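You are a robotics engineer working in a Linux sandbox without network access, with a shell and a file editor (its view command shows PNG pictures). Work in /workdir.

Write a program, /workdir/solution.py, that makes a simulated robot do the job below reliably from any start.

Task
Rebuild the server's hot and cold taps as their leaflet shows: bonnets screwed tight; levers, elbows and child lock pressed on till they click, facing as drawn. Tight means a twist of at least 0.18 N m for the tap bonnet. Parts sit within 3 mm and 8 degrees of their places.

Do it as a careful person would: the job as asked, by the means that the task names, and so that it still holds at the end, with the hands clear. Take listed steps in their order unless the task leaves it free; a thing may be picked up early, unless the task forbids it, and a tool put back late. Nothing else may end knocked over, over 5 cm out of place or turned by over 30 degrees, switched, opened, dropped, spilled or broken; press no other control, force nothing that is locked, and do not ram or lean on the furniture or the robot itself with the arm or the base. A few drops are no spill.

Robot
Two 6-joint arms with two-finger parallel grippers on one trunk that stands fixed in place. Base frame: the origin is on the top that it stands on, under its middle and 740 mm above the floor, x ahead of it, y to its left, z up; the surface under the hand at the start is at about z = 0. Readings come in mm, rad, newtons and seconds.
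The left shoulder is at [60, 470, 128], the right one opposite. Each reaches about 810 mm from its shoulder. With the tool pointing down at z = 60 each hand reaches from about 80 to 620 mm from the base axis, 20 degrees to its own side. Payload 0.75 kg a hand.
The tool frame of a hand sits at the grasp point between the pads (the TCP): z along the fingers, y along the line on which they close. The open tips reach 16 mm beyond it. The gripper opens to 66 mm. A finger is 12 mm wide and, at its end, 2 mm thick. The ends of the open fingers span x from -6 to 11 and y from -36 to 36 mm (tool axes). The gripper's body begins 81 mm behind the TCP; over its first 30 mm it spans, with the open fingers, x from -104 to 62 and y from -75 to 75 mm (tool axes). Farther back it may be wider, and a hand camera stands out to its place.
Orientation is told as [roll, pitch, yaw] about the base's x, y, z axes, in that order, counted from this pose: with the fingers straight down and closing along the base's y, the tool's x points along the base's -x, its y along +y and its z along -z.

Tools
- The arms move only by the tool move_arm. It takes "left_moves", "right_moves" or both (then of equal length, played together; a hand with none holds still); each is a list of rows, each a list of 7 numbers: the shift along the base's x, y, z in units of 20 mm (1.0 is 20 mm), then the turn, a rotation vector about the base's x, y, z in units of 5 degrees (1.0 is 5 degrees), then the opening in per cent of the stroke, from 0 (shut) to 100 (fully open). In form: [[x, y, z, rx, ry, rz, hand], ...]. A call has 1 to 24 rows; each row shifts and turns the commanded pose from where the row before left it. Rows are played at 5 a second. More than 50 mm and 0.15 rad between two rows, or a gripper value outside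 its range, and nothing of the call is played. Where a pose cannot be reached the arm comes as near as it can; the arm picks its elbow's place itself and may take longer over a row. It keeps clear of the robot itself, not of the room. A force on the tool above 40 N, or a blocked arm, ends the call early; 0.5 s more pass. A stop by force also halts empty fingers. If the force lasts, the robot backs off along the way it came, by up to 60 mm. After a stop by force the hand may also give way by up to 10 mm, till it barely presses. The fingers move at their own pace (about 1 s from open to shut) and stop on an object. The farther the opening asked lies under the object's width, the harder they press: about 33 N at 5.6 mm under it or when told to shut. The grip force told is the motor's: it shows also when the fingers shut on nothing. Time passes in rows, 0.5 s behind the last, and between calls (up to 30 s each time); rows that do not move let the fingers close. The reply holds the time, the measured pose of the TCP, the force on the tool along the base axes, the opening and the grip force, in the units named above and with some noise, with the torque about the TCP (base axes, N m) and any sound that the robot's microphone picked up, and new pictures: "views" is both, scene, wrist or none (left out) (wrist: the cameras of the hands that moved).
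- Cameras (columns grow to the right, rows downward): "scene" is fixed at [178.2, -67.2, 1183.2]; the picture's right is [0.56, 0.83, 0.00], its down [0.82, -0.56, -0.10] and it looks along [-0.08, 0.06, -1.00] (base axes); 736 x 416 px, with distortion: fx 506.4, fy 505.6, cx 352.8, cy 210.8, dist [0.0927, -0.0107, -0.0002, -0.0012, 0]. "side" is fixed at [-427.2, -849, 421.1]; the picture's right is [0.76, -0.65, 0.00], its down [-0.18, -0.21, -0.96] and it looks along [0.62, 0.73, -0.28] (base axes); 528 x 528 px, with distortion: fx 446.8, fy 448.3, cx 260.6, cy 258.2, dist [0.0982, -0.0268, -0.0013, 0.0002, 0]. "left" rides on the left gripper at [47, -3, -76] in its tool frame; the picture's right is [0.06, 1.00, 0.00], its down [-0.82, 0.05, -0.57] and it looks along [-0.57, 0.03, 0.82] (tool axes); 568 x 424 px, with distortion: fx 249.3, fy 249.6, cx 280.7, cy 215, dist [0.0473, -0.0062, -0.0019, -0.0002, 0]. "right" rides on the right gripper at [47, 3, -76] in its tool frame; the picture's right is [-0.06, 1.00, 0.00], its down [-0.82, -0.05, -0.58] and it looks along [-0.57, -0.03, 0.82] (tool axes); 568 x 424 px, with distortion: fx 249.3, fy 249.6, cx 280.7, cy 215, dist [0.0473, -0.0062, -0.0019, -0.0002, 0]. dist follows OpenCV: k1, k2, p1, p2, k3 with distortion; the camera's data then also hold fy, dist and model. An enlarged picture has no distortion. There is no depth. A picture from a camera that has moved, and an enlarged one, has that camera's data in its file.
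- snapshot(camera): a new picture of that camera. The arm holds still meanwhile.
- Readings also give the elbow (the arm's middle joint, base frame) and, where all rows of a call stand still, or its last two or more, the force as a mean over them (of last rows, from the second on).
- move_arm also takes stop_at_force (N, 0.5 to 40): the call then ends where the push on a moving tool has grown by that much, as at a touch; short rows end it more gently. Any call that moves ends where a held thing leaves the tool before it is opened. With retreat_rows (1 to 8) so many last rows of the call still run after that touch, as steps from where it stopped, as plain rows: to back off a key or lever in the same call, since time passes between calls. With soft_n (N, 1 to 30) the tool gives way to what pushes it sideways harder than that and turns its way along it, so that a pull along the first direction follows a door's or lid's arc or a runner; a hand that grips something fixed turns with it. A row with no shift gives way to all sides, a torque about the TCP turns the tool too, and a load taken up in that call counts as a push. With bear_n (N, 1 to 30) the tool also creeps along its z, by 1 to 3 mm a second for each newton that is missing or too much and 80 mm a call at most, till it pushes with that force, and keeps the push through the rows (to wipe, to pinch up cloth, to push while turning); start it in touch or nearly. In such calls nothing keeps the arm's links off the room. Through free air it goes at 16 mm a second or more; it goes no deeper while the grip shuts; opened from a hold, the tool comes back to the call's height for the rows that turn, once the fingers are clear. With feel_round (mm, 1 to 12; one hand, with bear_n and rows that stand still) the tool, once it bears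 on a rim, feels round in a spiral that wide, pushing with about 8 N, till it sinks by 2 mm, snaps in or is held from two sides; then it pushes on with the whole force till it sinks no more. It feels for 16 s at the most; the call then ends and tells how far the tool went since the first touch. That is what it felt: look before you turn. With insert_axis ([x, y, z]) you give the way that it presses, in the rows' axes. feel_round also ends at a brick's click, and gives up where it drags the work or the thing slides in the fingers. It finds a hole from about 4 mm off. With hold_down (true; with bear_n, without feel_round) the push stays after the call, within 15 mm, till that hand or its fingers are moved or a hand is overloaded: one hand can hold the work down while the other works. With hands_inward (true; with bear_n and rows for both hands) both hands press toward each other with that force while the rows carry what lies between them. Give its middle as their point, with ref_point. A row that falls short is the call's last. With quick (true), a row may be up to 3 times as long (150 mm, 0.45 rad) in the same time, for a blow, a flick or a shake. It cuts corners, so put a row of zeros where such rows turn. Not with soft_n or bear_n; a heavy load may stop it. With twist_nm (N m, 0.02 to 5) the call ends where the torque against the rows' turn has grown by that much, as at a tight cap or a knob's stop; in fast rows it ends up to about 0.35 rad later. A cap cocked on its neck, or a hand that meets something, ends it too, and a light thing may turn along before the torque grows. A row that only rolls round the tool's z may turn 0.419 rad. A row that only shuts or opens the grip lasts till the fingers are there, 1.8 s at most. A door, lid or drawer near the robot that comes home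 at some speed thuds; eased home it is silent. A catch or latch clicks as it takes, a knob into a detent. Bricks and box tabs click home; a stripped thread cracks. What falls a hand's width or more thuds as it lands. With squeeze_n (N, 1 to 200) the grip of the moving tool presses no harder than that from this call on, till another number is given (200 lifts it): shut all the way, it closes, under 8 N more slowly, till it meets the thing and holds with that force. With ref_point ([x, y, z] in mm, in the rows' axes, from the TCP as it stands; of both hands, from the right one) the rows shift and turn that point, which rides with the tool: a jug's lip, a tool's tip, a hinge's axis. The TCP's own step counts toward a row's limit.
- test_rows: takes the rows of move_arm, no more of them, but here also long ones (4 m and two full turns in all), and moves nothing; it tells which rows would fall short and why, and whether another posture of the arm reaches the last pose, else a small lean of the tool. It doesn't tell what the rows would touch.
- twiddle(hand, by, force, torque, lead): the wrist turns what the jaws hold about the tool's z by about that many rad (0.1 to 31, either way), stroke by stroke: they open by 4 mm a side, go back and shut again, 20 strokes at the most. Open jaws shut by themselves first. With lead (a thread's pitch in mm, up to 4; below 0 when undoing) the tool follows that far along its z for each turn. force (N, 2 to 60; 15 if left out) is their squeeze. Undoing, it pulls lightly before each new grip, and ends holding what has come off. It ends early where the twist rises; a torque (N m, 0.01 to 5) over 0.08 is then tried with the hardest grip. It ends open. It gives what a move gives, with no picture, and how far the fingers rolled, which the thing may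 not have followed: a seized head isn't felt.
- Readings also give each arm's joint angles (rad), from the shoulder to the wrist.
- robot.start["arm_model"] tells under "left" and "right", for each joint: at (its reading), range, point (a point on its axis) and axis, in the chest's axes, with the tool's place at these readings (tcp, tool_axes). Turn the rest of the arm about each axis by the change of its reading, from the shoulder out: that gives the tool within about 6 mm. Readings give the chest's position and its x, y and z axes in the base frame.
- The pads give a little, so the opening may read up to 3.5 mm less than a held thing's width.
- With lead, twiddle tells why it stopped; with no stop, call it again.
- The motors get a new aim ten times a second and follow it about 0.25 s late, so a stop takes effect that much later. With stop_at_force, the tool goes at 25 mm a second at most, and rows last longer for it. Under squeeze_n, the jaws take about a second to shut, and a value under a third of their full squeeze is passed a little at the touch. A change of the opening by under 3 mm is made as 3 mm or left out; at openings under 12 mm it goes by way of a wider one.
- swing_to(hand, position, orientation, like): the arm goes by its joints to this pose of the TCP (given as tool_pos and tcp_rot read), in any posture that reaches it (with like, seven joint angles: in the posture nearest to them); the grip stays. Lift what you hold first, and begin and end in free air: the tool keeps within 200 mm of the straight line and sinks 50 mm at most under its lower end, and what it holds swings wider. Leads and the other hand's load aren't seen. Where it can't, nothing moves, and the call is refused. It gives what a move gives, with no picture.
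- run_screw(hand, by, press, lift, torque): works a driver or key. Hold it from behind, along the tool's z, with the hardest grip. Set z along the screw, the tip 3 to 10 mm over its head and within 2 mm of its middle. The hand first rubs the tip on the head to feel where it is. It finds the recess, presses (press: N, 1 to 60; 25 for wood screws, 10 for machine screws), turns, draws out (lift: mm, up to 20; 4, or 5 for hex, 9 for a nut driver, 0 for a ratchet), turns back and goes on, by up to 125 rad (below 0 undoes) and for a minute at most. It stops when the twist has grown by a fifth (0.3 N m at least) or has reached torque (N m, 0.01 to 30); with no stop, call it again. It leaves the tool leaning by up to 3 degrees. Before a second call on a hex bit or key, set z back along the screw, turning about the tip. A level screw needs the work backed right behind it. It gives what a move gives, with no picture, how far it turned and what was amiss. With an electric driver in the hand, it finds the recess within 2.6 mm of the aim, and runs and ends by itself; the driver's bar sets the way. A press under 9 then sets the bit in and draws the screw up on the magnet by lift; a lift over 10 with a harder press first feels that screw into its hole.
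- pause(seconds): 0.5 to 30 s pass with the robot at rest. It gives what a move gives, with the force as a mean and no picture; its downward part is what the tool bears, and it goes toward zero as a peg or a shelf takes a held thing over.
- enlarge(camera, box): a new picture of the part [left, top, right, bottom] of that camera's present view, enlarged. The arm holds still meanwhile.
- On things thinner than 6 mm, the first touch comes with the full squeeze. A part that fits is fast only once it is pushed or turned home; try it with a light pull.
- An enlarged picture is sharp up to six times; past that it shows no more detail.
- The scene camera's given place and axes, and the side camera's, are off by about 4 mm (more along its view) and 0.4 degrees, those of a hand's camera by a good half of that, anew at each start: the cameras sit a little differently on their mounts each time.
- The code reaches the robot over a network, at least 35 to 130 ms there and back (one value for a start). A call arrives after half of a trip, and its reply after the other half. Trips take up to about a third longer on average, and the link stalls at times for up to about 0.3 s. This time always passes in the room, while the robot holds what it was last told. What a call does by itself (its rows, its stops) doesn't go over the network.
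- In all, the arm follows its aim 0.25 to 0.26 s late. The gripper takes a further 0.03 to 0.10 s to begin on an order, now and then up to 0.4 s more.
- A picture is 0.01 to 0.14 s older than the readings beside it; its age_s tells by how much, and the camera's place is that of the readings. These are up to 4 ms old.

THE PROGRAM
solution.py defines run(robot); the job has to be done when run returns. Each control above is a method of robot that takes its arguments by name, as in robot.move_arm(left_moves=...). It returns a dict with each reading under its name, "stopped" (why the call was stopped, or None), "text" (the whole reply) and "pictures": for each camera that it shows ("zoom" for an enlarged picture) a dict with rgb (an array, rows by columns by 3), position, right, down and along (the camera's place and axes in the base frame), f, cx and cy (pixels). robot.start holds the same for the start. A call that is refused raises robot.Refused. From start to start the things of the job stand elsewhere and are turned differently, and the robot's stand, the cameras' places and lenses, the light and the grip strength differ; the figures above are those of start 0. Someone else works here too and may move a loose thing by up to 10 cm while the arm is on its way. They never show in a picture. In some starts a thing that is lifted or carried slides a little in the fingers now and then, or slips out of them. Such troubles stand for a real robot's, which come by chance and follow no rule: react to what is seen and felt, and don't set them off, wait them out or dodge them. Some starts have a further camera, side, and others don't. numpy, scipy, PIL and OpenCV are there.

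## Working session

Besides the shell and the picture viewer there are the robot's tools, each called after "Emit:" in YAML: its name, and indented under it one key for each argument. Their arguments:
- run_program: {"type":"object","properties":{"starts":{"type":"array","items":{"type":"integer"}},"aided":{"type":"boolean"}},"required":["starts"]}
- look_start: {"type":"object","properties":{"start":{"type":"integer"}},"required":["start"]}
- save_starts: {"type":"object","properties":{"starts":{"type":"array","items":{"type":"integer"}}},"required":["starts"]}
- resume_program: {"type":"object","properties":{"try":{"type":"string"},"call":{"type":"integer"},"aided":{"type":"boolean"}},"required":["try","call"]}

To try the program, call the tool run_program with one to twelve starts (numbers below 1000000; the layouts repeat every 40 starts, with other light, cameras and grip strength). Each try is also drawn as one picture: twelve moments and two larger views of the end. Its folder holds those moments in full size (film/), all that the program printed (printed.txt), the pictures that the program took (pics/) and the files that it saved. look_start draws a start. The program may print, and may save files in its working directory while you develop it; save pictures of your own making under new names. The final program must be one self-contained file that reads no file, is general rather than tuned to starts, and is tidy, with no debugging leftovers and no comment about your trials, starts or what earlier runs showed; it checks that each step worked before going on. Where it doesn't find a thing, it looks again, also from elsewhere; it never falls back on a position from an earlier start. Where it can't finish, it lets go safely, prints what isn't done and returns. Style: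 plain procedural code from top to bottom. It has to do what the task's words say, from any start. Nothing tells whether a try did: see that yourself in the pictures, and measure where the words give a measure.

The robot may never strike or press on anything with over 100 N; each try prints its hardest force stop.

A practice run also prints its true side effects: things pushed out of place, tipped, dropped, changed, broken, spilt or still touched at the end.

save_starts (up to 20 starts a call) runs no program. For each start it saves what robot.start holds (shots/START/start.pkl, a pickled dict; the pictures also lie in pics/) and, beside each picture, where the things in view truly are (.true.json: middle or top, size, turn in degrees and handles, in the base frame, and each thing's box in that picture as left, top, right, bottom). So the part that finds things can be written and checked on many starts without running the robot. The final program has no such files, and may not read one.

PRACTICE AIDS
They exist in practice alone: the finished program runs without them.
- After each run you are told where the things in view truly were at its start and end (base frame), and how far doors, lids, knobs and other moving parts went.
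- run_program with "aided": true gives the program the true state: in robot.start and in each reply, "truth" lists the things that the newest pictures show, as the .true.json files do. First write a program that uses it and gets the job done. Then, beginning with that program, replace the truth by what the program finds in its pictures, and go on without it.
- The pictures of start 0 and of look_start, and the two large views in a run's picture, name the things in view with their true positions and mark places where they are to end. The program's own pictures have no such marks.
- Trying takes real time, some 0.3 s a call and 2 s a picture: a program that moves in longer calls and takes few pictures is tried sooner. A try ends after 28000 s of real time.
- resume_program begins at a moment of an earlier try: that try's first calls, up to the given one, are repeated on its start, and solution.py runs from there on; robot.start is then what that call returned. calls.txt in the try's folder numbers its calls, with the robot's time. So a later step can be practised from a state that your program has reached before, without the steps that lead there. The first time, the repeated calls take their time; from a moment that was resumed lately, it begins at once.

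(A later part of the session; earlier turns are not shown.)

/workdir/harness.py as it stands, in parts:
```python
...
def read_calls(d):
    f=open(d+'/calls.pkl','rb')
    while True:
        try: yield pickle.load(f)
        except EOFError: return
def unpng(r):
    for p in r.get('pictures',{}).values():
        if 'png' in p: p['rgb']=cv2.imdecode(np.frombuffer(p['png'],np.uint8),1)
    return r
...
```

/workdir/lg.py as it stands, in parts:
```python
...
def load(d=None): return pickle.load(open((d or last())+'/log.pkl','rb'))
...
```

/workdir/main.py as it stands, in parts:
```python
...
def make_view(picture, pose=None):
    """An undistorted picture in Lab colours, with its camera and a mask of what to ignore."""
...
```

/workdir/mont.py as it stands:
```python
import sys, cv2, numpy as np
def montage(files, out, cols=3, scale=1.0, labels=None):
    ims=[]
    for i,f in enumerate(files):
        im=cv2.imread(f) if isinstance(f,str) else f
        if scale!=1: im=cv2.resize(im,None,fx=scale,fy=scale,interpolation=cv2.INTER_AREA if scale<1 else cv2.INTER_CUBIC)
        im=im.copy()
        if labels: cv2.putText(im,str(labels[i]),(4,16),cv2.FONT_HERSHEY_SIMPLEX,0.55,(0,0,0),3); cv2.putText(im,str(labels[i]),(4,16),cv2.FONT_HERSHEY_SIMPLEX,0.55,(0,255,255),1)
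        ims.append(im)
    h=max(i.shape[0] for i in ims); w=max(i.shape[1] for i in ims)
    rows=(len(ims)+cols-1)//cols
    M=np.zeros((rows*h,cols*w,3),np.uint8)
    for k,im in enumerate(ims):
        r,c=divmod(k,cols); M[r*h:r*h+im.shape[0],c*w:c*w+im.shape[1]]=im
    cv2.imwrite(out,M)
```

```bash
cd /workdir && cat src/h_*.py src/i_*.py; cat harness.py exp1.py exp3.py exp4.py sf.py build.py
```

```text
# ---------------------------------------------------------------------------------- planning

ROOM_FOR_FINGERS = 11.0


def seat_of(job, name, side, height=None, turn=0):
    """The pose of a fitted part, or of one held over its place."""
    spec = KINDS[name]
    height = spec.seat if height is None else height
    return job.unit @ frame((spec.x, side * TAP_Y, height), (0, 0, turn))


def top_of(shape, pose):
    return max(apply(pose @ p.at, p.middle)[2] + np.abs((pose @ p.at)[2, :3]) @ p.half
               for p in shape)


def ways_to_hold(part):
    """Grips from above with a level closing line: the tool's poses in the part's frame."""
    ways = []
    for point, width, turns in KINDS[part.kind].holds:
        for turn in turns:
            start = frame(point, (0, 0, turn))
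            if abs((part.pose @ start)[2, 1]) > 0.2:
                continue
            for lean in np.arange(-180, 180, 7.5):
                grip = start @ frame(degrees=(0, lean, 0)) @ pose_of(FINGERS_DOWN, 0) @ frame(-PINCH)
                if (part.pose @ grip)[2, 2] < -0.55:
                    ways.append(Record(grip=grip, width=width, lean=lean, point=point))
    return ways


def posture_costs(job, arm, poses, width, without, rise):
    """How awkward it is to come down to some tool poses; infinite where it can't be done."""
    low, high = joints_for(arm, poses), joints_for(arm, lifted(poses, rise))
    costs = np.full(len(poses), np.inf)
    ok = in_range(arm, low) & in_range(arm, high) & (high[:, 2] > 0.42)
    if ok.any():
        low, high = low[ok], high[ok]
        room = clearance(job, arm, np.vstack([low, (low + high) / 2, high]), width, without)
        room = room.reshape(3, -1)
        lean = angle_between(poses[ok, :3, 2], [0, 0, -1])
        cost = ((lean / 35) ** 2 + (low[:, 5] / 2.2) ** 2 + (low[:, 3] / 1.0) ** 2
                + (np.maximum(0.8 - high[:, 2], 0) / 0.3) ** 2
                + np.maximum(low[:, 4] - 1.95, 0) * 3
                + 1.5 * np.exp(-np.maximum(room[0], 0) / 3)
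                + 1.5 * np.exp(-np.maximum(room[2], 0) / 6))
        costs[ok] = np.where(room.min(0) > 0, cost, np.inf)
    return costs


def plan_move(job, arm, part, goals, extra, rise):
    """The best grip on a part from which the arm can bring it to one of some poses."""
    ways = ways_to_hold(part)
    for width in {way.width for way in ways}:
        alike = [way for way in ways if way.width == width]
        poses = part.pose @ np.array([way.grip for way in alike])
        above = top_of(SHAPES[part.kind], part.pose) + 25 - apply(part.pose, alike[0].point)[2]
        costs = posture_costs(job, arm, poses, width + ROOM_FOR_FINGERS, [part], above)
        for way, cost in zip(alike, costs):
            way.cost = cost
    best, tried = Record(cost=np.inf), set()
    for way in sorted(ways, key=lambda way: way.cost):
        if way.cost >= best.cost:
            break
        if KINDS[part.kind].round and way.lean in tried:
            continue
        tried.add(way.lean)
        under = [thing for thing in job.things if thing is part]
        costs = way.cost + extra + posture_costs(job, arm, goals @ way.grip, way.width + 7, under, rise)
        if costs.min() < best.cost:
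            best = Record(cost=costs.min(), arm=arm, part=part, way=way, goal=goals[costs.argmin()],
                          pick_cost=way.cost)
    return best


def plan_fitting(job, part, side, arms):
    spec = KINDS[part.kind]
    turns = np.arange(-180, 180, 15)
    goals = np.array([seat_of(job, part.kind, side, spec.let_go, turn) for turn in turns])
    extra = np.where(spec.round | (turns == 0), 0, 2.5 + np.abs(turns) / 90)
    rise = max(spec.mouth, 108 * (part.kind == "ring")) + 12 - spec.let_go
    return min((plan_move(job, arm, part, goals, extra, rise) for arm in arms),
               key=lambda plan: plan.cost)


# ---------------------------------------------------------------------------------- handling

def middle_of(shape):
    corners = np.vstack([apply(p.at, p.middle + p.half * np.array([[1], [-1]])) for p in shape])
    return (corners.min(0) + corners.max(0)) / 2


def round_about(point, radius):
    return point + radius * np.vstack([np.eye(3), -np.eye(3)])


def settle(job, arm, goal, across=0.6, along=1.0, tries=5):
    """Corrects the tool's place till its pinch is near enough to where it should be."""
    for _ in range(tries):
        error = apply(arm.pose, PINCH) - apply(goal, PINCH)
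        if norm(error[:2]) < across and abs(error[2]) < along:
            return True
        if not glide(job, arm, goal, 6.0):
            break
    return False


def look_at_part(job, arm, part, reach):
    """Fits a loose part in a close picture; it keeps its height and its way up."""
    shape = SHAPES[part.kind]
    middle = apply(part.pose, middle_of(shape))
    view = hand_view(job, arm, round_about(middle, 28 + reach))
    scale = view.f / norm(middle - view.pose[:3, 3])
    trials = []
    for turn in (0,) if KINDS[part.kind].round and part.pose[2, 2] > 0.9 else range(-18, 19, 6):
        pose = frame(middle, (0, 0, turn)) @ frame(-middle) @ part.pose
        score, shift = best_shift(view, shape, pose, reach * scale, max(1, round(scale / 2)), 1.0)
        trials.append((score, slid(view, pose, middle, shift)))
    pose = max(trials, key=lambda trial: trial[0])[1]
    return fit(view, shape, pose, frame(apply(pose, middle_of(shape))), (4, 4, 1.2, 0.6, 0.6, 6),
               step=0.6)


def look_in_hand(job, arm, part, view, loose):
    """Fits the held part; `loose` is how far it may have moved in the fingers."""
    about = arm.pose @ frame(PINCH)
    spread = np.array([1, 0.3, 1, 1.5, 3, 1.5]) * loose
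    found = fit(view, SHAPES[part.kind], arm.pose @ part.held, about, spread,
                widths=(9, 6, 4, 2.5, 1.5, 1, 1), step=0.6)
    if found.quality > 0.45:
        part.held = inv(arm.pose) @ found.pose
    return found

"""dev only: logging proxy + monkeypatches"""
import sys,os,pickle,time,traceback,json
os.environ.setdefault('OMP_NUM_THREADS','1'); os.environ.setdefault('OPENBLAS_NUM_THREADS','1')
import numpy as np, cv2
cv2.setNumThreads(1)
np.set_printoptions(precision=2,suppress=True,linewidth=220)
OUT=None; STATE=dict(n=0,k=0,t=0,truth=None,dir='.')
def P(*a):
    print('%6.1f #%d'%(STATE['t'],STATE['n']),*a,file=OUT,flush=True)
def extra(r): return [l for l in r['text'].split('\n') if l and not l.startswith(('stops so far','left_','right_','chest','time','left joints','right joints'))]
def strip(r):
    e=dict(r); e['pictures']={c:{k:v for k,v in p.items() if k!='rgb'} for c,p in r.get('pictures',{}).items()}; return e
class Proxy:
    def __init__(s,robot):
        global OUT
        s._r=robot; s.start=robot.start; s.Refused=robot.Refused; OUT=open('out.txt','w'); s._f=open('calls.pkl','wb')
        STATE['truth']=robot.start.get('truth'); pickle.dump(('start',{},robot.start),s._f)
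    def __getattr__(s,name):
        def call(**kw):
            STATE['n']+=1
            try: r=getattr(s._r,name)(**kw)
            except s.Refused as e:
                P('REFUSED',name,e); pickle.dump((name,kw,str(e)),s._f); s._f.flush(); STATE['n']-=0; raise
            e=strip(r)
            for c,p in r.get('pictures',{}).items(): e['pictures'][c]['png']=cv2.imencode('.png',p['rgb'],[cv2.IMWRITE_PNG_COMPRESSION,1])[1].tobytes()
            pickle.dump((name,kw,e),s._f); s._f.flush()
            STATE['t']=r.get('time',STATE['t'])
            if r.get('truth'): STATE['truth']=r['truth']
            if name not in('enlarge','snapshot'):
                x=extra(r)
                if x or r.get('stopped'): P('  <%s>'%name,{k:v for k,v in kw.items() if 'moves' not in k and k not in('like','position','orientation')},' | '.join(x).replace('; the commanded pose is now the measured one',' [cmd=meas]').replace('(the readings are from after the stop)',''))
            return r
        return call
def read_calls(d):
    f=open(d+'/calls.pkl','rb')
    while True:
        try: yield pickle.load(f)
        except EOFError: return
def unpng(r):
    for p in r.get('pictures',{}).values():
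        if 'png' in p: p['rgb']=cv2.imdecode(np.frombuffer(p['png'],np.uint8),1)
    return r
class Diverged(BaseException): pass
class Replay:
    class Refused(Exception): pass
    def __init__(s,d,out=sys.stdout):
        global OUT
        OUT=out; s._it=read_calls(d); s.start=next(s._it)[2]; STATE['truth']=s.start.get('truth')
    def __getattr__(s,name):
        def call(**kw):
            STATE['n']+=1
            try: n,k,r=next(s._it)
            except StopIteration: raise Diverged('end')
            if n!=name: raise Diverged(f"call {STATE['n']}: {name} vs logged {n}")
            if isinstance(r,str): raise s.Refused(r)
            STATE['t']=r.get('time',STATE['t'])
            if r.get('truth'): STATE['truth']=r['truth']
            return unpng(r)
        return call
def draw(M,view,shape,pose,screens=(),col=(0,255,0),im=None,step=1.5):
    if im is None:
        im=np.ascontiguousarray(view.rgb[:,:,::-1]); m=cv2.morphologyEx(view.mask,cv2.MORPH_GRADIENT,np.ones((2,2),np.uint8)); im[m>0]=(255,120,0)
    pts,_=M.outline(view,shape,pose,step,screens)
    for x,y in M.pixels(view,M.apply(pose,pts)): cv2.circle(im,(int(x*8),int(y*8)),6,col,-1,cv2.LINE_AA,3)
    return im
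def instrument(M,save=True):
    fit=M.fit; os.makedirs(STATE['dir']+'/fits',exist_ok=True)
    def fit2(view,shape,pose,about,spread,*a,**k):
        f=fit(view,shape,pose,about,spread,*a,**k)
        name=next((n for n,s in M.SHAPES.items() if s is shape),'unit' if shape is M.UNIT else 'other')
        if STATE.get('quiet'): return f
        d=M.six_of(np.linalg.inv(about)@f.pose@np.linalg.inv(pose)@about); STATE['k']+=1
        P('  fit%d'%STATE['k'],name,'q%.2f'%f.quality,'n',f.count,'d',d[:3].round(1),np.degrees(d[3:]).round(1),'at',f.pose[:3,3].round(1))
        if save: cv2.imwrite(STATE['dir']+'/fits/%03d.jpg'%STATE['k'],draw(M,view,shape,f.pose,k.get('screens',())),[cv2.IMWRITE_JPEG_QUALITY,88])
        return f
    M.fit=fit2
def truth(name,near=None):
    t=[t for t in STATE['truth'] or [] if name in t['name']]
    if near is not None: t.sort(key=lambda t:np.linalg.norm(np.array(t['centre'])-near))
    return t
import sys; sys.path.insert(0,'/workdir')
import harness as H, main as M, numpy as np, pickle
from harness import P
from main import Record,frame
def setup(robot):
    st=robot.start
    job=Record(robot=robot,arms=[M.make_arm(st,h) for h in M.HANDS],things=[],unit=None)
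    M.take_readings(job,st)
    for arm in job.arms: M.measure_mount(arm,M.make_view(st['pictures'][arm.hand]))
    v=M.make_view(st['pictures']['scene']); T=frame((260,10,0))
    sc,sh=M.best_shift(v,M.UNIT,T,75,1,4); T=M.slid(v,T,(T@M.UNIT_MIDDLE)[:3,3],sh)
    job.unit=M.fit(v,M.UNIT,T,T@M.UNIT_MIDDLE,(15,15,.1,.01,.01,5),widths=(2,1.5,1,1),step=2.5).pose
    adj=M.adjust
    def adj2(*a):
        r=adj(*a); P('adjust',np.degrees([a.offsets for a in job.arms]).round(2).tolist(),job.unit[:3,3],M.heading(job.unit[:3,0]).round(2),'res',np.abs(r).max(1)); return r
    M.adjust=adj2
    return job
def run(robot):
    robot=H.Proxy(robot); H.instrument(M); job=setup(robot)
    for arm in job.arms: M.park(job,arm)
    P(M.calibrate(job))
    arm=job.arms[1]
    for i,(x,y,z,yaw) in enumerate([(300,-300,100,0),(300,-250,90,0),(200,-300,90,40),(100,-200,90,80)]):
        T=frame((x,y,z),(0,0,yaw))@M.pose_of(M.FINGERS_DOWN,0); M.travel(job,arm,M.joints_for(arm,T))
        for k in range(4):
            e=M.six_of(M.inv(T)@arm.pose); P('err',e[:3],np.degrees(e[3:]),(arm.lag*1000).T.round(1).tolist())
            if k==1: T=M.lifted(T,-15)
            M.glide(job,arm,T,8)
    r=robot.test_rows(right_moves=[[-4,8,-3,0,0,0,100]]); P(r.keys(),r['text'])
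    r=robot.test_rows(right_moves=[[0,0,1,0,0,0,100]]); P(r['text'])
import sys; sys.path.insert(0,'/workdir')
import harness as H, main as M, numpy as np, pickle, json, glob, os
from harness import P
from main import *
from exp1 import setup
NAMES={'valve cup':'cup','valve stem':'stem','valve spring':'spring','sealing ring':'ring','tap bonnet':'bonnet','inlet elbow':'elbow','red tap lever':'red lever','blue tap lever':'blue lever','child lock button':'lock','tap parts block':'block','tap leaflet':'leaflet'}
M.SHAPES['block']=[box((75,28,5),frame((0,0,5))),turned([(10,16),(21,16)],at=frame((48,0,0))),turned([(10,16),(21,16)],at=frame((-48,0,0)))]
M.SHAPES['leaflet']=[box((210,3,164),frame((0,0,133),(-36,0,0)))]
def truth_things(start):
    out=[]
    for f in glob.glob('/workdir/shots/%d/pics/*.true.json'%start):
        for t in json.load(open(f))['things']:
            if not any(o['name']==t['name'] and o['centre']==t['centre'] for o in out): out.append(t)
    return out
def to_thing(t):
    k=NAMES[t['name']]; c=np.array(t['centre']); T=frame((c[0],c[1],t['foot_top_z'][0]),(0,0,t['yaw']))
    if 'lever' in k: T=T@frame(degrees=(0,0,90))@frame((20.5,0,0))
    return Record(kind=k,pose=T,doubt=2.0,side=None,centre=c)
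def TT(name,near):
    t=H.truth(name,near)[:1]
    return [(x['centre'],x['yaw'],x['tilt'],x['foot_top_z']) for x in t]
def FULL(k): return next(n for n,v in NAMES.items() if v==k)
def sided(job,P0,k=6):
    st=job.robot.start['pictures']['side']; v=make_view(st)
    p=take_picture(job,'side',v,pixels(v,round_about(P0,45)),k)
    H.STATE['k']+=1; H.cv2.imwrite('fits/%03d.jpg'%H.STATE['k'],p['rgb'][:,:,::-1]); P('  side pic',H.STATE['k'])
def err(arm,goal):
    e=apply(arm.pose,PINCH)-apply(goal,PINCH); return e.round(1),round(float(np.degrees(norm(six_of(inv(goal)@arm.pose)[3:]))),1)
def pick(job,part,side,arms=None):
    plan=plan_fitting(job,part,side,arms or job.arms)
    if plan.cost==np.inf: P('NO PLAN',part.kind); return None
    arm=plan.arm; take_turn(job,arm); shape=SHAPES[part.kind]; spec=KINDS[part.kind]
    P('==',part.kind,side,arm.hand,'cost %.1f %.1f'%(plan.cost,plan.pick_cost),'lean',plan.way.lean,joints_for(arm,part.pose@plan.way.grip),joints_for(arm,plan.goal@plan.way.grip))
    up=top_of(shape,part.pose)+22-apply(part.pose,plan.way.point)[2]
    travel(job,arm,joints_for(arm,lifted(part.pose@plan.way.grip,up)),STROKE)
    f=look_at_part(job,arm,part,14); part.pose=f.pose
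    goal=part.pose@plan.way.grip
    arm.opening=plan.way.width+ROOM_FOR_FINGERS
    glide(job,arm,lifted(goal,up-14)); P('over',*err(arm,lifted(goal,up-14)))
    f=look_at_part(job,arm,part,4); part.pose=f.pose; goal=part.pose@plan.way.grip
    glide(job,arm,lifted(goal,1.5),6); P('down',*err(arm,goal)); settle(job,arm,goal,0.8,1.0); P('settled',*err(arm,goal))
    set_grip(job,arm,0,squeeze_n=spec.squeeze); P('grip',arm.width,job.reply[arm.hand+'_gripper_force'],*err(arm,goal))
    part.held=inv(arm.pose)@part.pose; part.held[1,3]-=apply(part.held,plan.way.point)[1]
    glide(job,arm,lifted(arm.pose,30),8); P('lifted',arm.width,job.reply[arm.hand+'_gripper_force'])
    view=hand_view(job,arm,round_about(apply(arm.pose@part.held,middle_of(shape)),30)); look_in_hand(job,arm,part,view,1.0)
    P('truth',TT(FULL(part.kind),arm.pose[:3,3]),'est',apply(arm.pose@part.held,middle_of(shape)).round(1))
    return plan
def aim(job,arm,part,plan,unit,side,height):
    spec=KINDS[part.kind]; turn=heading((inv(job.unit)@plan.goal)[:3,0])
    T=unit@frame((spec.x,side*TAP_Y,height),(0,0,turn))@inv(part.held)
    if spec.round:
        d=heading((plan.goal@plan.way.grip)[:3,1])-heading(T[:3,1]); T=unit@frame((spec.x,side*TAP_Y,height),(0,0,turn+d))@inv(part.held)
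    return T
def bring(job,plan,side):
    arm,part=plan.arm,plan.part; spec=KINDS[part.kind]; shape=SHAPES[part.kind]
    top=max(spec.mouth,108*(part.kind in('ring','bonnet')))
    travel(job,arm,joints_for(arm,aim(job,arm,part,plan,job.unit,side,top+14)),load=load_balls(shape,part.held),without=[part])
    unit=job.unit
    for h in (top+14,spec.mouth+4):
        T=aim(job,arm,part,plan,unit,side,h)
        if h<top+10: glide(job,arm,T,6)
        P('at',h,*err(arm,T),arm.width)
        tap=apply(unit,(spec.x,side*TAP_Y,72))
        view=hand_view(job,arm,None if h>top+10 else np.vstack([round_about(tap,40),round_about(apply(arm.pose@part.held,middle_of(shape)),22)]))
        look_in_hand(job,arm,part,view,0.7)
        scr=placed(shape,arm.pose@part.held)+[p for t in job.things if t.side for p in placed(SHAPES[t.kind],t.pose)]
        f=fit(view,UNIT,job.unit,frame(tap),(3,3,1.5,.4,.4,.4),step=1.0,screens=scr); unit=f.pose
    return unit
def lower(job,plan,side,unit):
    arm,part=plan.arm,plan.part; spec=KINDS[part.kind]
    T=aim(job,arm,part,plan,unit,side,spec.mouth+2); glide(job,arm,T,3); P('mouth',*err(arm,T)); settle(job,arm,T,0.5,2.0); P('mouth',*err(arm,T),job.reply[arm.hand+'_ft_force'])
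    T=aim(job,arm,part,plan,unit,side,spec.let_go); glide(job,arm,T,3,free=False); P('lowered',*err(arm,T),job.reply[arm.hand+'_ft_force'],arm.width)
def release(job,plan,side,unit,up=35):
    arm,part=plan.arm,plan.part; spec=KINDS[part.kind]; shape=SHAPES[part.kind]
    set_grip(job,arm,plan.way.width+8); glide(job,arm,lifted(arm.pose,up),10)
    if not arm.order_known: renew_order(job,arm)
    part.side=side; part.pose=seat_of(job,part.kind,side,turn=heading((inv(job.unit)@plan.goal)[:3,0])); part.doubt=0
    check(job,arm,part,unit)
def check(job,arm,part,unit):
    shape=SHAPES[part.kind]; T=unit@inv(job.unit)@part.pose; mid=apply(T,middle_of(shape)); view=hand_view(job,arm,round_about(mid,35))
    scr=placed(UNIT,unit)+[p for t in job.things if t.side and t is not part for p in placed(SHAPES[t.kind],unit@inv(job.unit)@t.pose)]
    fit(view,shape,T,frame(mid),(1,1,4,2,2,5),screens=scr,step=.6)
    P('RESULT',part.kind,TT(FULL(part.kind),mid),'tap',apply(job.unit,(KINDS[part.kind].x,part.side*48,0))[:2].round(1))
    sided(job,mid)
def begin(robot,start):
    robot=H.Proxy(robot); H.instrument(M); g=globals(); g['fit']=M.fit
    job=setup(robot); job.things=[to_thing(t) for t in truth_things(start)]
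    if not any(t.kind=='leaflet' for t in job.things) and start==0: job.things.append(Record(kind='leaflet',pose=frame((506,142,0),(0,0,-92)),doubt=8,side=None))
    for arm in job.arms: park(job,arm)
    H.STATE['quiet']=1; calibrate(job); H.STATE['quiet']=0
    return job
def checkpoint(job,name):
    r=job.robot; rep=job.reply; job.robot=None; pickle.dump((job,H.STATE['n'],r.start),open(name+'.pkl','wb')); job.robot=r; P('CHECKPOINT',name,H.STATE['n'])
def both(job,name):
    parts=[t for t in job.things if t.kind==name and not t.side]; parts.sort(key=lambda t:-t.pose[1,3])
    return zip(parts,(HOT,COLD))
def run(robot):
    job=begin(robot,int(os.getcwd().split('start')[-1])%40)
    for name in ('cup','stem','spring','ring'):
        for part,side in both(job,name):
            plan=pick(job,part,side)
            if not plan: continue
            unit=bring(job,plan,side); lower(job,plan,side,unit); release(job,plan,side,unit)
        checkpoint(job,name)
from exp3 import *
def lying(t,up): return frame(t.centre*[1,1,0]+[0,0,9],(0,0,up[0]))@frame(degrees=(90*up[1],0,0))@frame((-10,0,-14))
def shots(job,arm,part,mid,specs,store):
    for lean,az,dist in specs:
        yaws=np.arange(-180,180,10) if az is None else az+np.array([0,10,-10,20,-20])
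        Ts=np.array([frame(mid,(0,0,y))@frame(degrees=(0,-lean,0))@pose_of(FINGERS_DOWN,0)@frame((-3,0,-dist)) for y in yaws])
        c=posture_costs(job,arm,Ts,STROKE,[],15)
        if c.min()==np.inf: P('skip',part.kind,lean,az); continue
        T=Ts[c.argmin()]; travel(job,arm,joints_for(arm,T),STROKE)
        v=hand_view(job,arm,round_about(mid,34 if 'lever' in part.kind else 24 if part.kind!='stem' else 30),most=5)
        store.append((part.kind,id(part),part.pose,H.STATE['n'],v.pose,v.mask))
        yield v
def run(robot):
    job=begin(robot,0); store=[]; L,R=job.arms
    checkpoint(job,'cal')
    def near(k,x,y): return min((t for t in job.things if t.kind==k),key=lambda t:norm(t.centre[:2]-[x,y]))
    items=[(L,near('cup',96,118)),(L,near('lock',0,0)),(L,near('blue lever',0,0)),(L,near('ring',232,350)),(L,near('spring',339,261)),(L,near('stem',361,198)),(L,near('elbow',350,362)),(R,near('ring',286,-285)),(R,near('stem',191,-127)),(R,near('bonnet',121,-113)),(R,near('red lever',0,0))]
    for arm,part in items:
        take_turn(job,arm); mid=part.centre+[4,3,0]; h=part.centre[2]*2 if part.kind!='ring' else 10
        d=h/2+36; specs=[(0,None,d),(-22,None,d),(38,None,d+5)]
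        if part.kind in('elbow','red lever','blue lever'):
            a=heading(mid-arm.shoulder); specs+=[(25,a+70,d+5),(25,a-70,d+5),(-15,a+80,d)]
        for i,v in enumerate(shots(job,arm,part,mid,specs,store)):
            if i==0:
                S=SHAPES[part.kind]; sc=v.f/130
                if part.kind=='elbow': c=[lying(part,(y,u)) for y in range(0,360,8) for u in (1,-1)]
                elif 'lever' in part.kind: c=[part.pose,frame(part.centre,(0,0,180))@frame(-part.centre)@part.pose]
                else: c=[part.pose]
                r=[best_shift(v,S,T,12*sc,3,1.5)+(T,) for T in c]; s,sh,T=max(r,key=lambda x:x[0]); T=slid(v,T,mid,sh)
                part.pose=M.fit(v,S,T,frame(mid),(4,4,.3,.2,.2,6)).pose; store[-1]=store[-1][:2]+(part.pose,)+store[-1][3:]
    pickle.dump(store,open('store.pkl','wb')); checkpoint(job,'shots')
    for arm,part in items:
        if part.kind not in('cup','lock','blue lever','bonnet'): continue
        other=R if arm is L else L; s=arm.side; spec=KINDS[part.kind]
        plan=plan_move(job,arm,part,part.pose[None],0,30); take_turn(job,arm); goal=part.pose@plan.way.grip
        travel(job,arm,joints_for(arm,lifted(goal,40)),plan.way.width+12); glide(job,arm,lifted(goal,12),8); glide(job,arm,lifted(goal,1),4); settle(job,arm,goal)
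        set_grip(job,arm,0,squeeze_n=3 if part.kind=='cup' else 12); P(part.kind,'width',arm.width,job.reply[arm.hand+'_gripper_force']); glide(job,arm,lifted(goal,40),10)
        v=hand_view(job,arm,round_about(apply(arm.pose,PINCH),25)); H.STATE['k']+=1; H.cv2.imwrite('fits/%03d.jpg'%H.STATE['k'],v.rgb[:,:,::-1]); P('held pic',H.STATE['k'],arm.width)
        p=np.array([220,s*60,330.]); travel(job,arm,joints_for(arm,pointing(arm,p,60,0,PINCH)))
        travel(job,other,joints_for(other,pointing(other,np.array([190,-s*110,235.]),85,0,PINCH)))
        v=hand_view(job,other,round_about(apply(arm.pose,PINCH+[0,0,8]),26),most=6); H.STATE['k']+=1; H.cv2.imwrite('fits/%03d.jpg'%H.STATE['k'],v.rgb[:,:,::-1]); P('under pic',H.STATE['k'])
        park(job,other); travel(job,arm,joints_for(arm,lifted(goal,40))); glide(job,arm,lifted(goal,10),8); glide(job,arm,goal,3); set_grip(job,arm,plan.way.width+12); glide(job,arm,lifted(goal,40),10)
import sys,cv2
from mont import montage
d=sys.argv[1]; d=d if '/' in d else 'runs/'+d
ks=[int(k) for k in sys.argv[2].split(',')]
montage([cv2.imread(f'{d}/fits/{k:03d}.jpg') for k in ks],'tmp/a.png',int(sys.argv[3]) if len(sys.argv)>3 else 3,float(sys.argv[4]) if len(sys.argv)>4 else 1,ks)
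import glob,sys
def build(out='/workdir/main.py'):
    open(out,'w').write(''.join(open(f).read() for f in sorted(glob.glob('/workdir/src/[a-z]_*.py'))).rstrip()+'\n')
if __name__=='__main__': build(*sys.argv[1:])
```

```bash
cd /workdir && python sf.py 012_start0 15,16,17,18,19,20,21,22 4 0.8 && tail -50 runs/012_start0/out.txt; ls runs/012_start0 start0/pics
```

```text
   0.0 #0   fit1 other q0.98 n 186 d [-1.8  1.7 -0.5] [-0.1  0.   0.2] at [-1.8  1.6 -0.5]
   0.0 #0   fit2 other q0.98 n 186 d [ 1.6 -1.7 -1.9] [-0. -0.  0.] at [ 1.6 -1.7 -1.9]
   0.0 #0   fit3 unit q0.78 n 895 d [0.3 1.6 0. ] [ 0.  -0.  -0.4] at [190.4  38.7   0. ]
  10.4 #4 adjust [[-0.36, 0.26, 0.13, 1.41, -0.61, 0.51], [0.0, -0.0, -0.0, -0.0, 0.0, 0.0]] [192.43  40.08   0.01] -0.42 res [0.09]
  13.6 #6 adjust [[-0.8, 0.11, 0.23, 1.86, -0.51, -0.2], [0.0, 0.0, -0.0, -0.0, 0.0, 0.0]] [190.73  40.02   0.01] -0.26 res [0.71 0.4 ]
  16.7 #8 adjust [[-0.72, 0.13, 0.21, 1.83, -0.46, -0.08], [0.0, -0.0, 0.0, -0.0, -0.0, 0.0]] [191.    40.61   0.01] -0.29 res [0.62 0.81 0.86]
  20.0 #10 adjust [[-0.63, 0.16, 0.15, 1.7, -0.43, 0.1], [0.0, -0.0, -0.0, 0.0, 0.0, -0.0]] [191.46  40.35   0.01] -0.33 res [0.49 1.2  1.18 1.75]
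  33.0 #14 adjust [[-0.1, 0.16, 0.15, 1.69, -0.43, 0.15], [0.95, -0.39, 0.24, -0.81, -2.97, 3.48]] [195.39  41.61   0.01] 0.15 res [0.49 1.21 1.19 1.73 0.34]
  36.4 #16 adjust [[0.37, 0.11, 0.22, 1.69, -0.44, 0.19], [0.45, 0.05, -0.36, -0.34, -2.87, 2.5]] [198.77  43.03   0.01] 0.58 res [0.5  1.22 1.23 1.76 0.6  0.53]
  40.1 #18 adjust [[0.24, 0.05, 0.29, 1.68, -0.45, 0.24], [0.6, -0.0, -0.27, -0.42, -2.9, 2.83]] [197.71  43.05   0.01] 0.41 res [0.51 1.25 1.29 1.79 0.77 0.59 0.77]
  43.5 #20 adjust [[0.15, 0.07, 0.26, 1.68, -0.45, 0.23], [0.7, -0.09, -0.18, -0.56, -2.86, 3.08]] [197.06  42.71   0.01] 0.33 res [0.5  1.24 1.27 1.78 0.63 1.22 0.82 1.22]
  43.5 #20 CHECKPOINT cal 20
  58.1 #25   fit4 cup q0.85 n 178 d [-0.2  0.2  0.2] [-0.1 -0.1 -0. ] at [ 99.8 120.5   0.2]
  70.3 #31   fit5 lock q0.83 n 149 d [-0.   0.1  0.1] [-0. -0.  0.] at [126.2  64.    0.1]
  81.3 #37   fit6 blue lever q0.55 n 257 d [-0.  -0.6 -0.1] [-0.1 -0.   0.2] at [ 47.8 327.7  -0.1]
  88.0 #40   <move_arm> {} left hand out of reach, approached as far as the arm can: row 18 (row 18: the arm would meet the robot's body; short by 7.0 mm and 0.017 rad)
  90.2 #42   <move_arm> {} left hand out of reach, approached as far as the arm can: row 7 (row 7: the arm would meet the robot's body; short by 11.0 mm and 0.0 rad)
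 107.8 #51   fit7 ring q0.43 n 237 d [-0.4  0.   0. ] [-0. -0.  0.] at [232.6 353.5  18. ]
 119.6 #57   fit8 spring q0.44 n 90 d [ 0.4 -0.  -0. ] [-0. -0. -0.] at [341.7 265.2  -0. ]
 134.9 #64   fit9 stem q0.79 n 140 d [-0.  -0.1  0.1] [-0.1 -0.   0. ] at [364.1 202.6   0.1]
 144.1 #70   fit10 elbow q0.45 n 337 d [-0.3 -0.2 -0.1] [-0.  -0.1 -1.9] at [341.5 381.5   8.9]
 172.4 #83   fit11 ring q0.21 n 230 d [-0.6 -0.1  0. ] [-0. -0.  0.] at [ 297.3 -280.6   18. ]
 181.2 #89   fit12 stem q0.75 n 141 d [-0.4 -0.3  0.1] [-0.  -0.1 -0. ] at [ 198.6 -123.7    0.1]
 189.8 #95   fit13 bonnet q0.73 n 220 d [-0.4 -0.1  0.1] [ 0.  -0.1 -0. ] at [ 127.7 -110.9    0.1]
 200.7 #101   fit14 red lever q0.67 n 239 d [ 0.4  0.2 -0.2] [ 0.  -0.   0.5] at [  22.8 -280.1   -0.1]
 222.6 #112 CHECKPOINT shots 112
 244.6 #121 cup width 17.4 3.9
 246.0 #123 held pic 15 17.6
 258.8 #126   <move_arm> {} right hand out of reach, approached as far as the arm can: row 11 (row 11: joint 4, 6 at its end (1 is at the shoulder); short by 5.0 mm and 0.052 rad)
 258.8 #127 under pic 16
 289.6 #143 lock width 17.4 9.6
 291.3 #145 held pic 17 17.4
 304.2 #148   <move_arm> {} right hand out of reach, approached as far as the arm can: row 11 (row 11: joint 4, 6 at its end (1 is at the shoulder); short by 7.0 mm and 0.052 rad)
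 304.2 #149 under pic 18
 337.2 #166 blue lever width 21.1 10.2
 338.9 #168 held pic 19 21.1
 351.9 #171   <move_arm> {} right hand out of reach, approached as far as the arm can: row 11 (row 11: joint 4, 6 at its end (1 is at the shoulder); short by 6.0 mm and 0.052 rad)
 351.9 #172 under pic 20
 389.9 #186 bonnet width 36.6 10.0
 391.5 #188 held pic 21 36.6
 407.9 #192   <move_arm> {} left hand out of reach, approached as far as the arm can: row 1 (row 1: joint 4, 6 at its end (1 is at the shoulder); short by 7.0 mm and 0.052 rad)
 407.9 #193 under pic 22
runs/012_start0:
cal.pkl
calls.pkl
calls.txt
film
film.png
fits
out.txt
pics
printed.txt
shots.pkl
solution.py
store.pkl

start0/pics:
000_left.json
000_left.png
000_right.json
000_right.png
000_scene.json
000_scene.png
000_side.json
000_side.png
```

View /workdir/tmp/a.png

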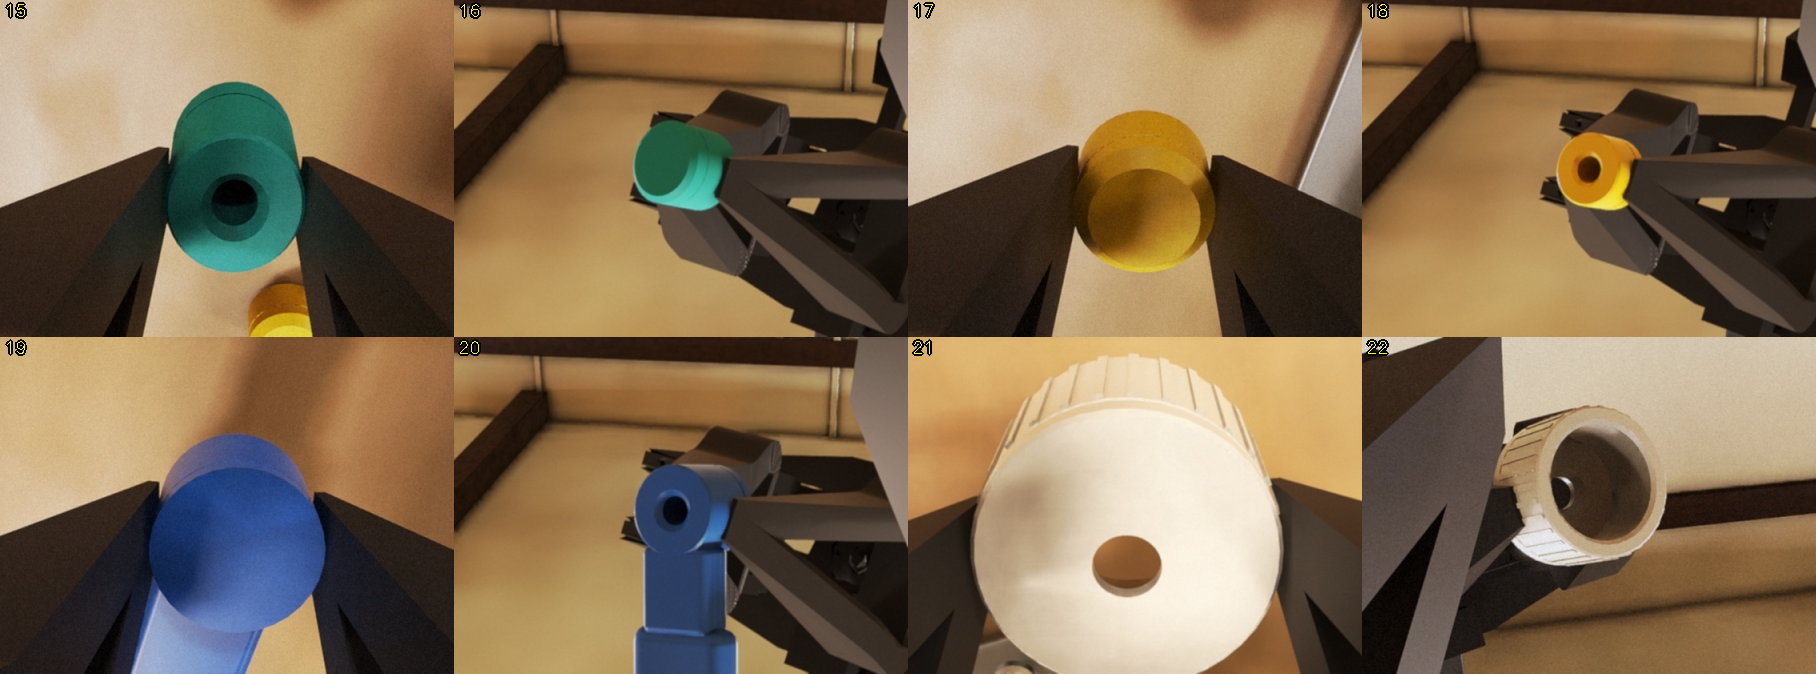

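View /workdir/start0/pics/000_scene.png

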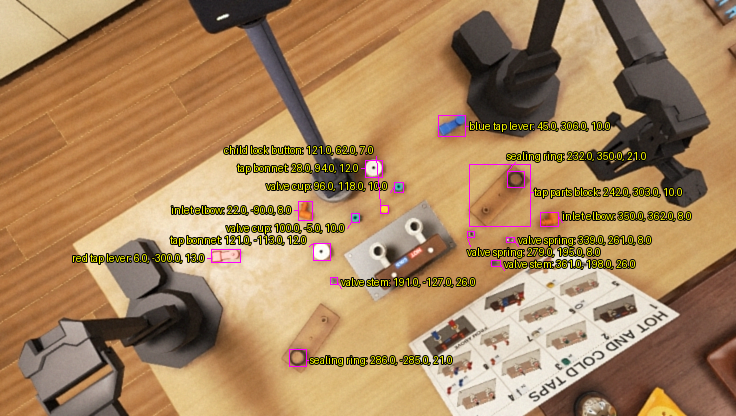

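```bash
cd /workdir && cat mont.py shapefit.py && cat > st12.py <<'E'
import pickle,harness as H,main as M,numpy as np,cv2
from main import *
d='runs/012_start0'
store=pickle.load(open(d+'/store.pkl','rb'))
want={s[3] for s in store}
pics={}
for n,c in enumerate(H.read_calls(d)):
    if n in want: pics[n]=list(H.unpng(c[2])['pictures'].values())[0]
groups={}
for kind,i,pose,n,vp,mask in store:
    v=make_view(pics[n],vp); v.mask=mask
    groups.setdefault((kind,i),[]).append((v,pose))
G=[(k[0],g[0][1],[x[0] for x in g]) for k,g in groups.items()]
if __name__=='__main__':
    from mont import montage
    import sys
    for i,g in enumerate(G): print(i,g[0],len(g[2]),[round(v.f) for v in g[2]])
    ims=[np.ascontiguousarray(v.rgb[:,:,::-1]) for i in sys.argv[1].split(',') for v in G[int(i)][2]]
    montage(ims,'tmp/a.png',3,1.0,list(range(len(ims))))
E
python st12.py 2,10
```

```text
import sys, cv2, numpy as np
def montage(files, out, cols=3, scale=1.0, labels=None):
    ims=[]
    for i,f in enumerate(files):
        im=cv2.imread(f) if isinstance(f,str) else f
        if scale!=1: im=cv2.resize(im,None,fx=scale,fy=scale,interpolation=cv2.INTER_AREA if scale<1 else cv2.INTER_CUBIC)
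        im=im.copy()
        if labels: cv2.putText(im,str(labels[i]),(4,16),cv2.FONT_HERSHEY_SIMPLEX,0.55,(0,0,0),3); cv2.putText(im,str(labels[i]),(4,16),cv2.FONT_HERSHEY_SIMPLEX,0.55,(0,255,255),1)
        ims.append(im)
    h=max(i.shape[0] for i in ims); w=max(i.shape[1] for i in ims)
    rows=(len(ims)+cols-1)//cols
    M=np.zeros((rows*h,cols*w,3),np.uint8)
    for k,im in enumerate(ims):
        r,c=divmod(k,cols); M[r*h:r*h+im.shape[0],c*w:c*w+im.shape[1]]=im
    cv2.imwrite(out,M)
from vis import *
def allcurves(shape,eye,step):
    cs=[curves(s,eye,step) for s in shape]
    return [np.vstack(x) for x in zip(*cs)]
def shapefit(build,par,free,views,Ts,pivot,iters=4,step=1.0,sig=1.0,sd=(20,20,20,5,5,5),psd=1.5):
    par=dict(par); p0=dict(par); pivot=np.array(pivot,float); Ts=list(Ts)
    for it in range(iters):
        S=build(par); SP=[build({**par,k:par[k]+1e-4}) for k in free]
        H=np.eye(len(free))/psd**2; b=np.array([p0[k]-par[k] for k in free])/psd**2; qs=[]
        for i,v in enumerate(views):
            T,q,_=fit(v,S,Ts[i],sd,pivot,(2.5*sig,1.5*sig,sig,sig),step); Ts[i]=T; qs.append(q)
            eye=inv(T)[:3,3]; st=step*1.00137; P,D=allcurves(S,eye,st)
            u=project(v,app(T,P)); h,w=v['img'].shape[:2]; ok=(u>4).all(1)&(u<[w-5,h-5]).all(1)&(app(T,P)[:,2]>20)
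            if v.get('mask') is not None: ok[ok]=v['mask'][u[ok,1].astype(int),u[ok,0].astype(int)]==0
            ok[ok]=~hidden(S,P[ok],eye)
            if ok.sum()<10: continue
            Q,u,n=normals(v,T,P[ok],D[ok]); sg=sig*(2 if it<iters/2 else 1.2); d,wt=edges(v,u,n,sg); J=jac(v,T,P[ok],Q,n,pivot)
            cols=[]
            for S2 in SP:
                P2,_=allcurves(S2,eye,st)
                cols.append(((P2[ok]-P[ok])/1e-4*J[:,:3]).sum(1) if len(P2)==len(P) else np.zeros(ok.sum()))
            B=np.array(cols).T; B[np.abs(B)>100]=0; ww=wt/(1+(d/sg)**2)**2/2
            A=J.T@(J*ww[:,None])+np.diag(1/np.r_[sd[:3],np.radians(sd[3:])]**2); C=B.T@(J*ww[:,None])
            H+=B.T@(B*ww[:,None])-C@np.linalg.solve(A,C.T); b+=B.T@(ww*d)-C@np.linalg.solve(A,J.T@(ww*d))
        x=np.linalg.solve(H,b)
        for k,dx in zip(free,x): par[k]+=1.3*dx
        print(it,'q',round(np.mean(qs),3),round(np.min(qs),3),flush=True)
    e=np.sqrt(np.diag(np.linalg.inv(H)))
    print(', '.join(f'{k}={par[k]:.2f}' +(f'(+-{s:.2f})' if s>0.1 else '') for k,s in zip(free,e)))
    return par,Ts
0 cup 3 [1184, 1077, 1258]
1 lock 3 [1252, 1164, 1246]
2 blue lever 6 [819, 758, 954, 945, 930, 906]
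3 ring 3 [1184, 1194, 1246]
4 spring 3 [1253, 1258, 1246]
5 stem 3 [1236, 1137, 1164]
6 elbow 6 [1085, 1174, 1246, 1250, 1254, 1246]
7 ring 3 [1246, 1246, 1246]
8 stem 3 [1009, 1009, 1165]
9 bonnet 3 [1137, 1085, 1246]
10 red lever 6 [828, 774, 924, 901, 955, 792]
```

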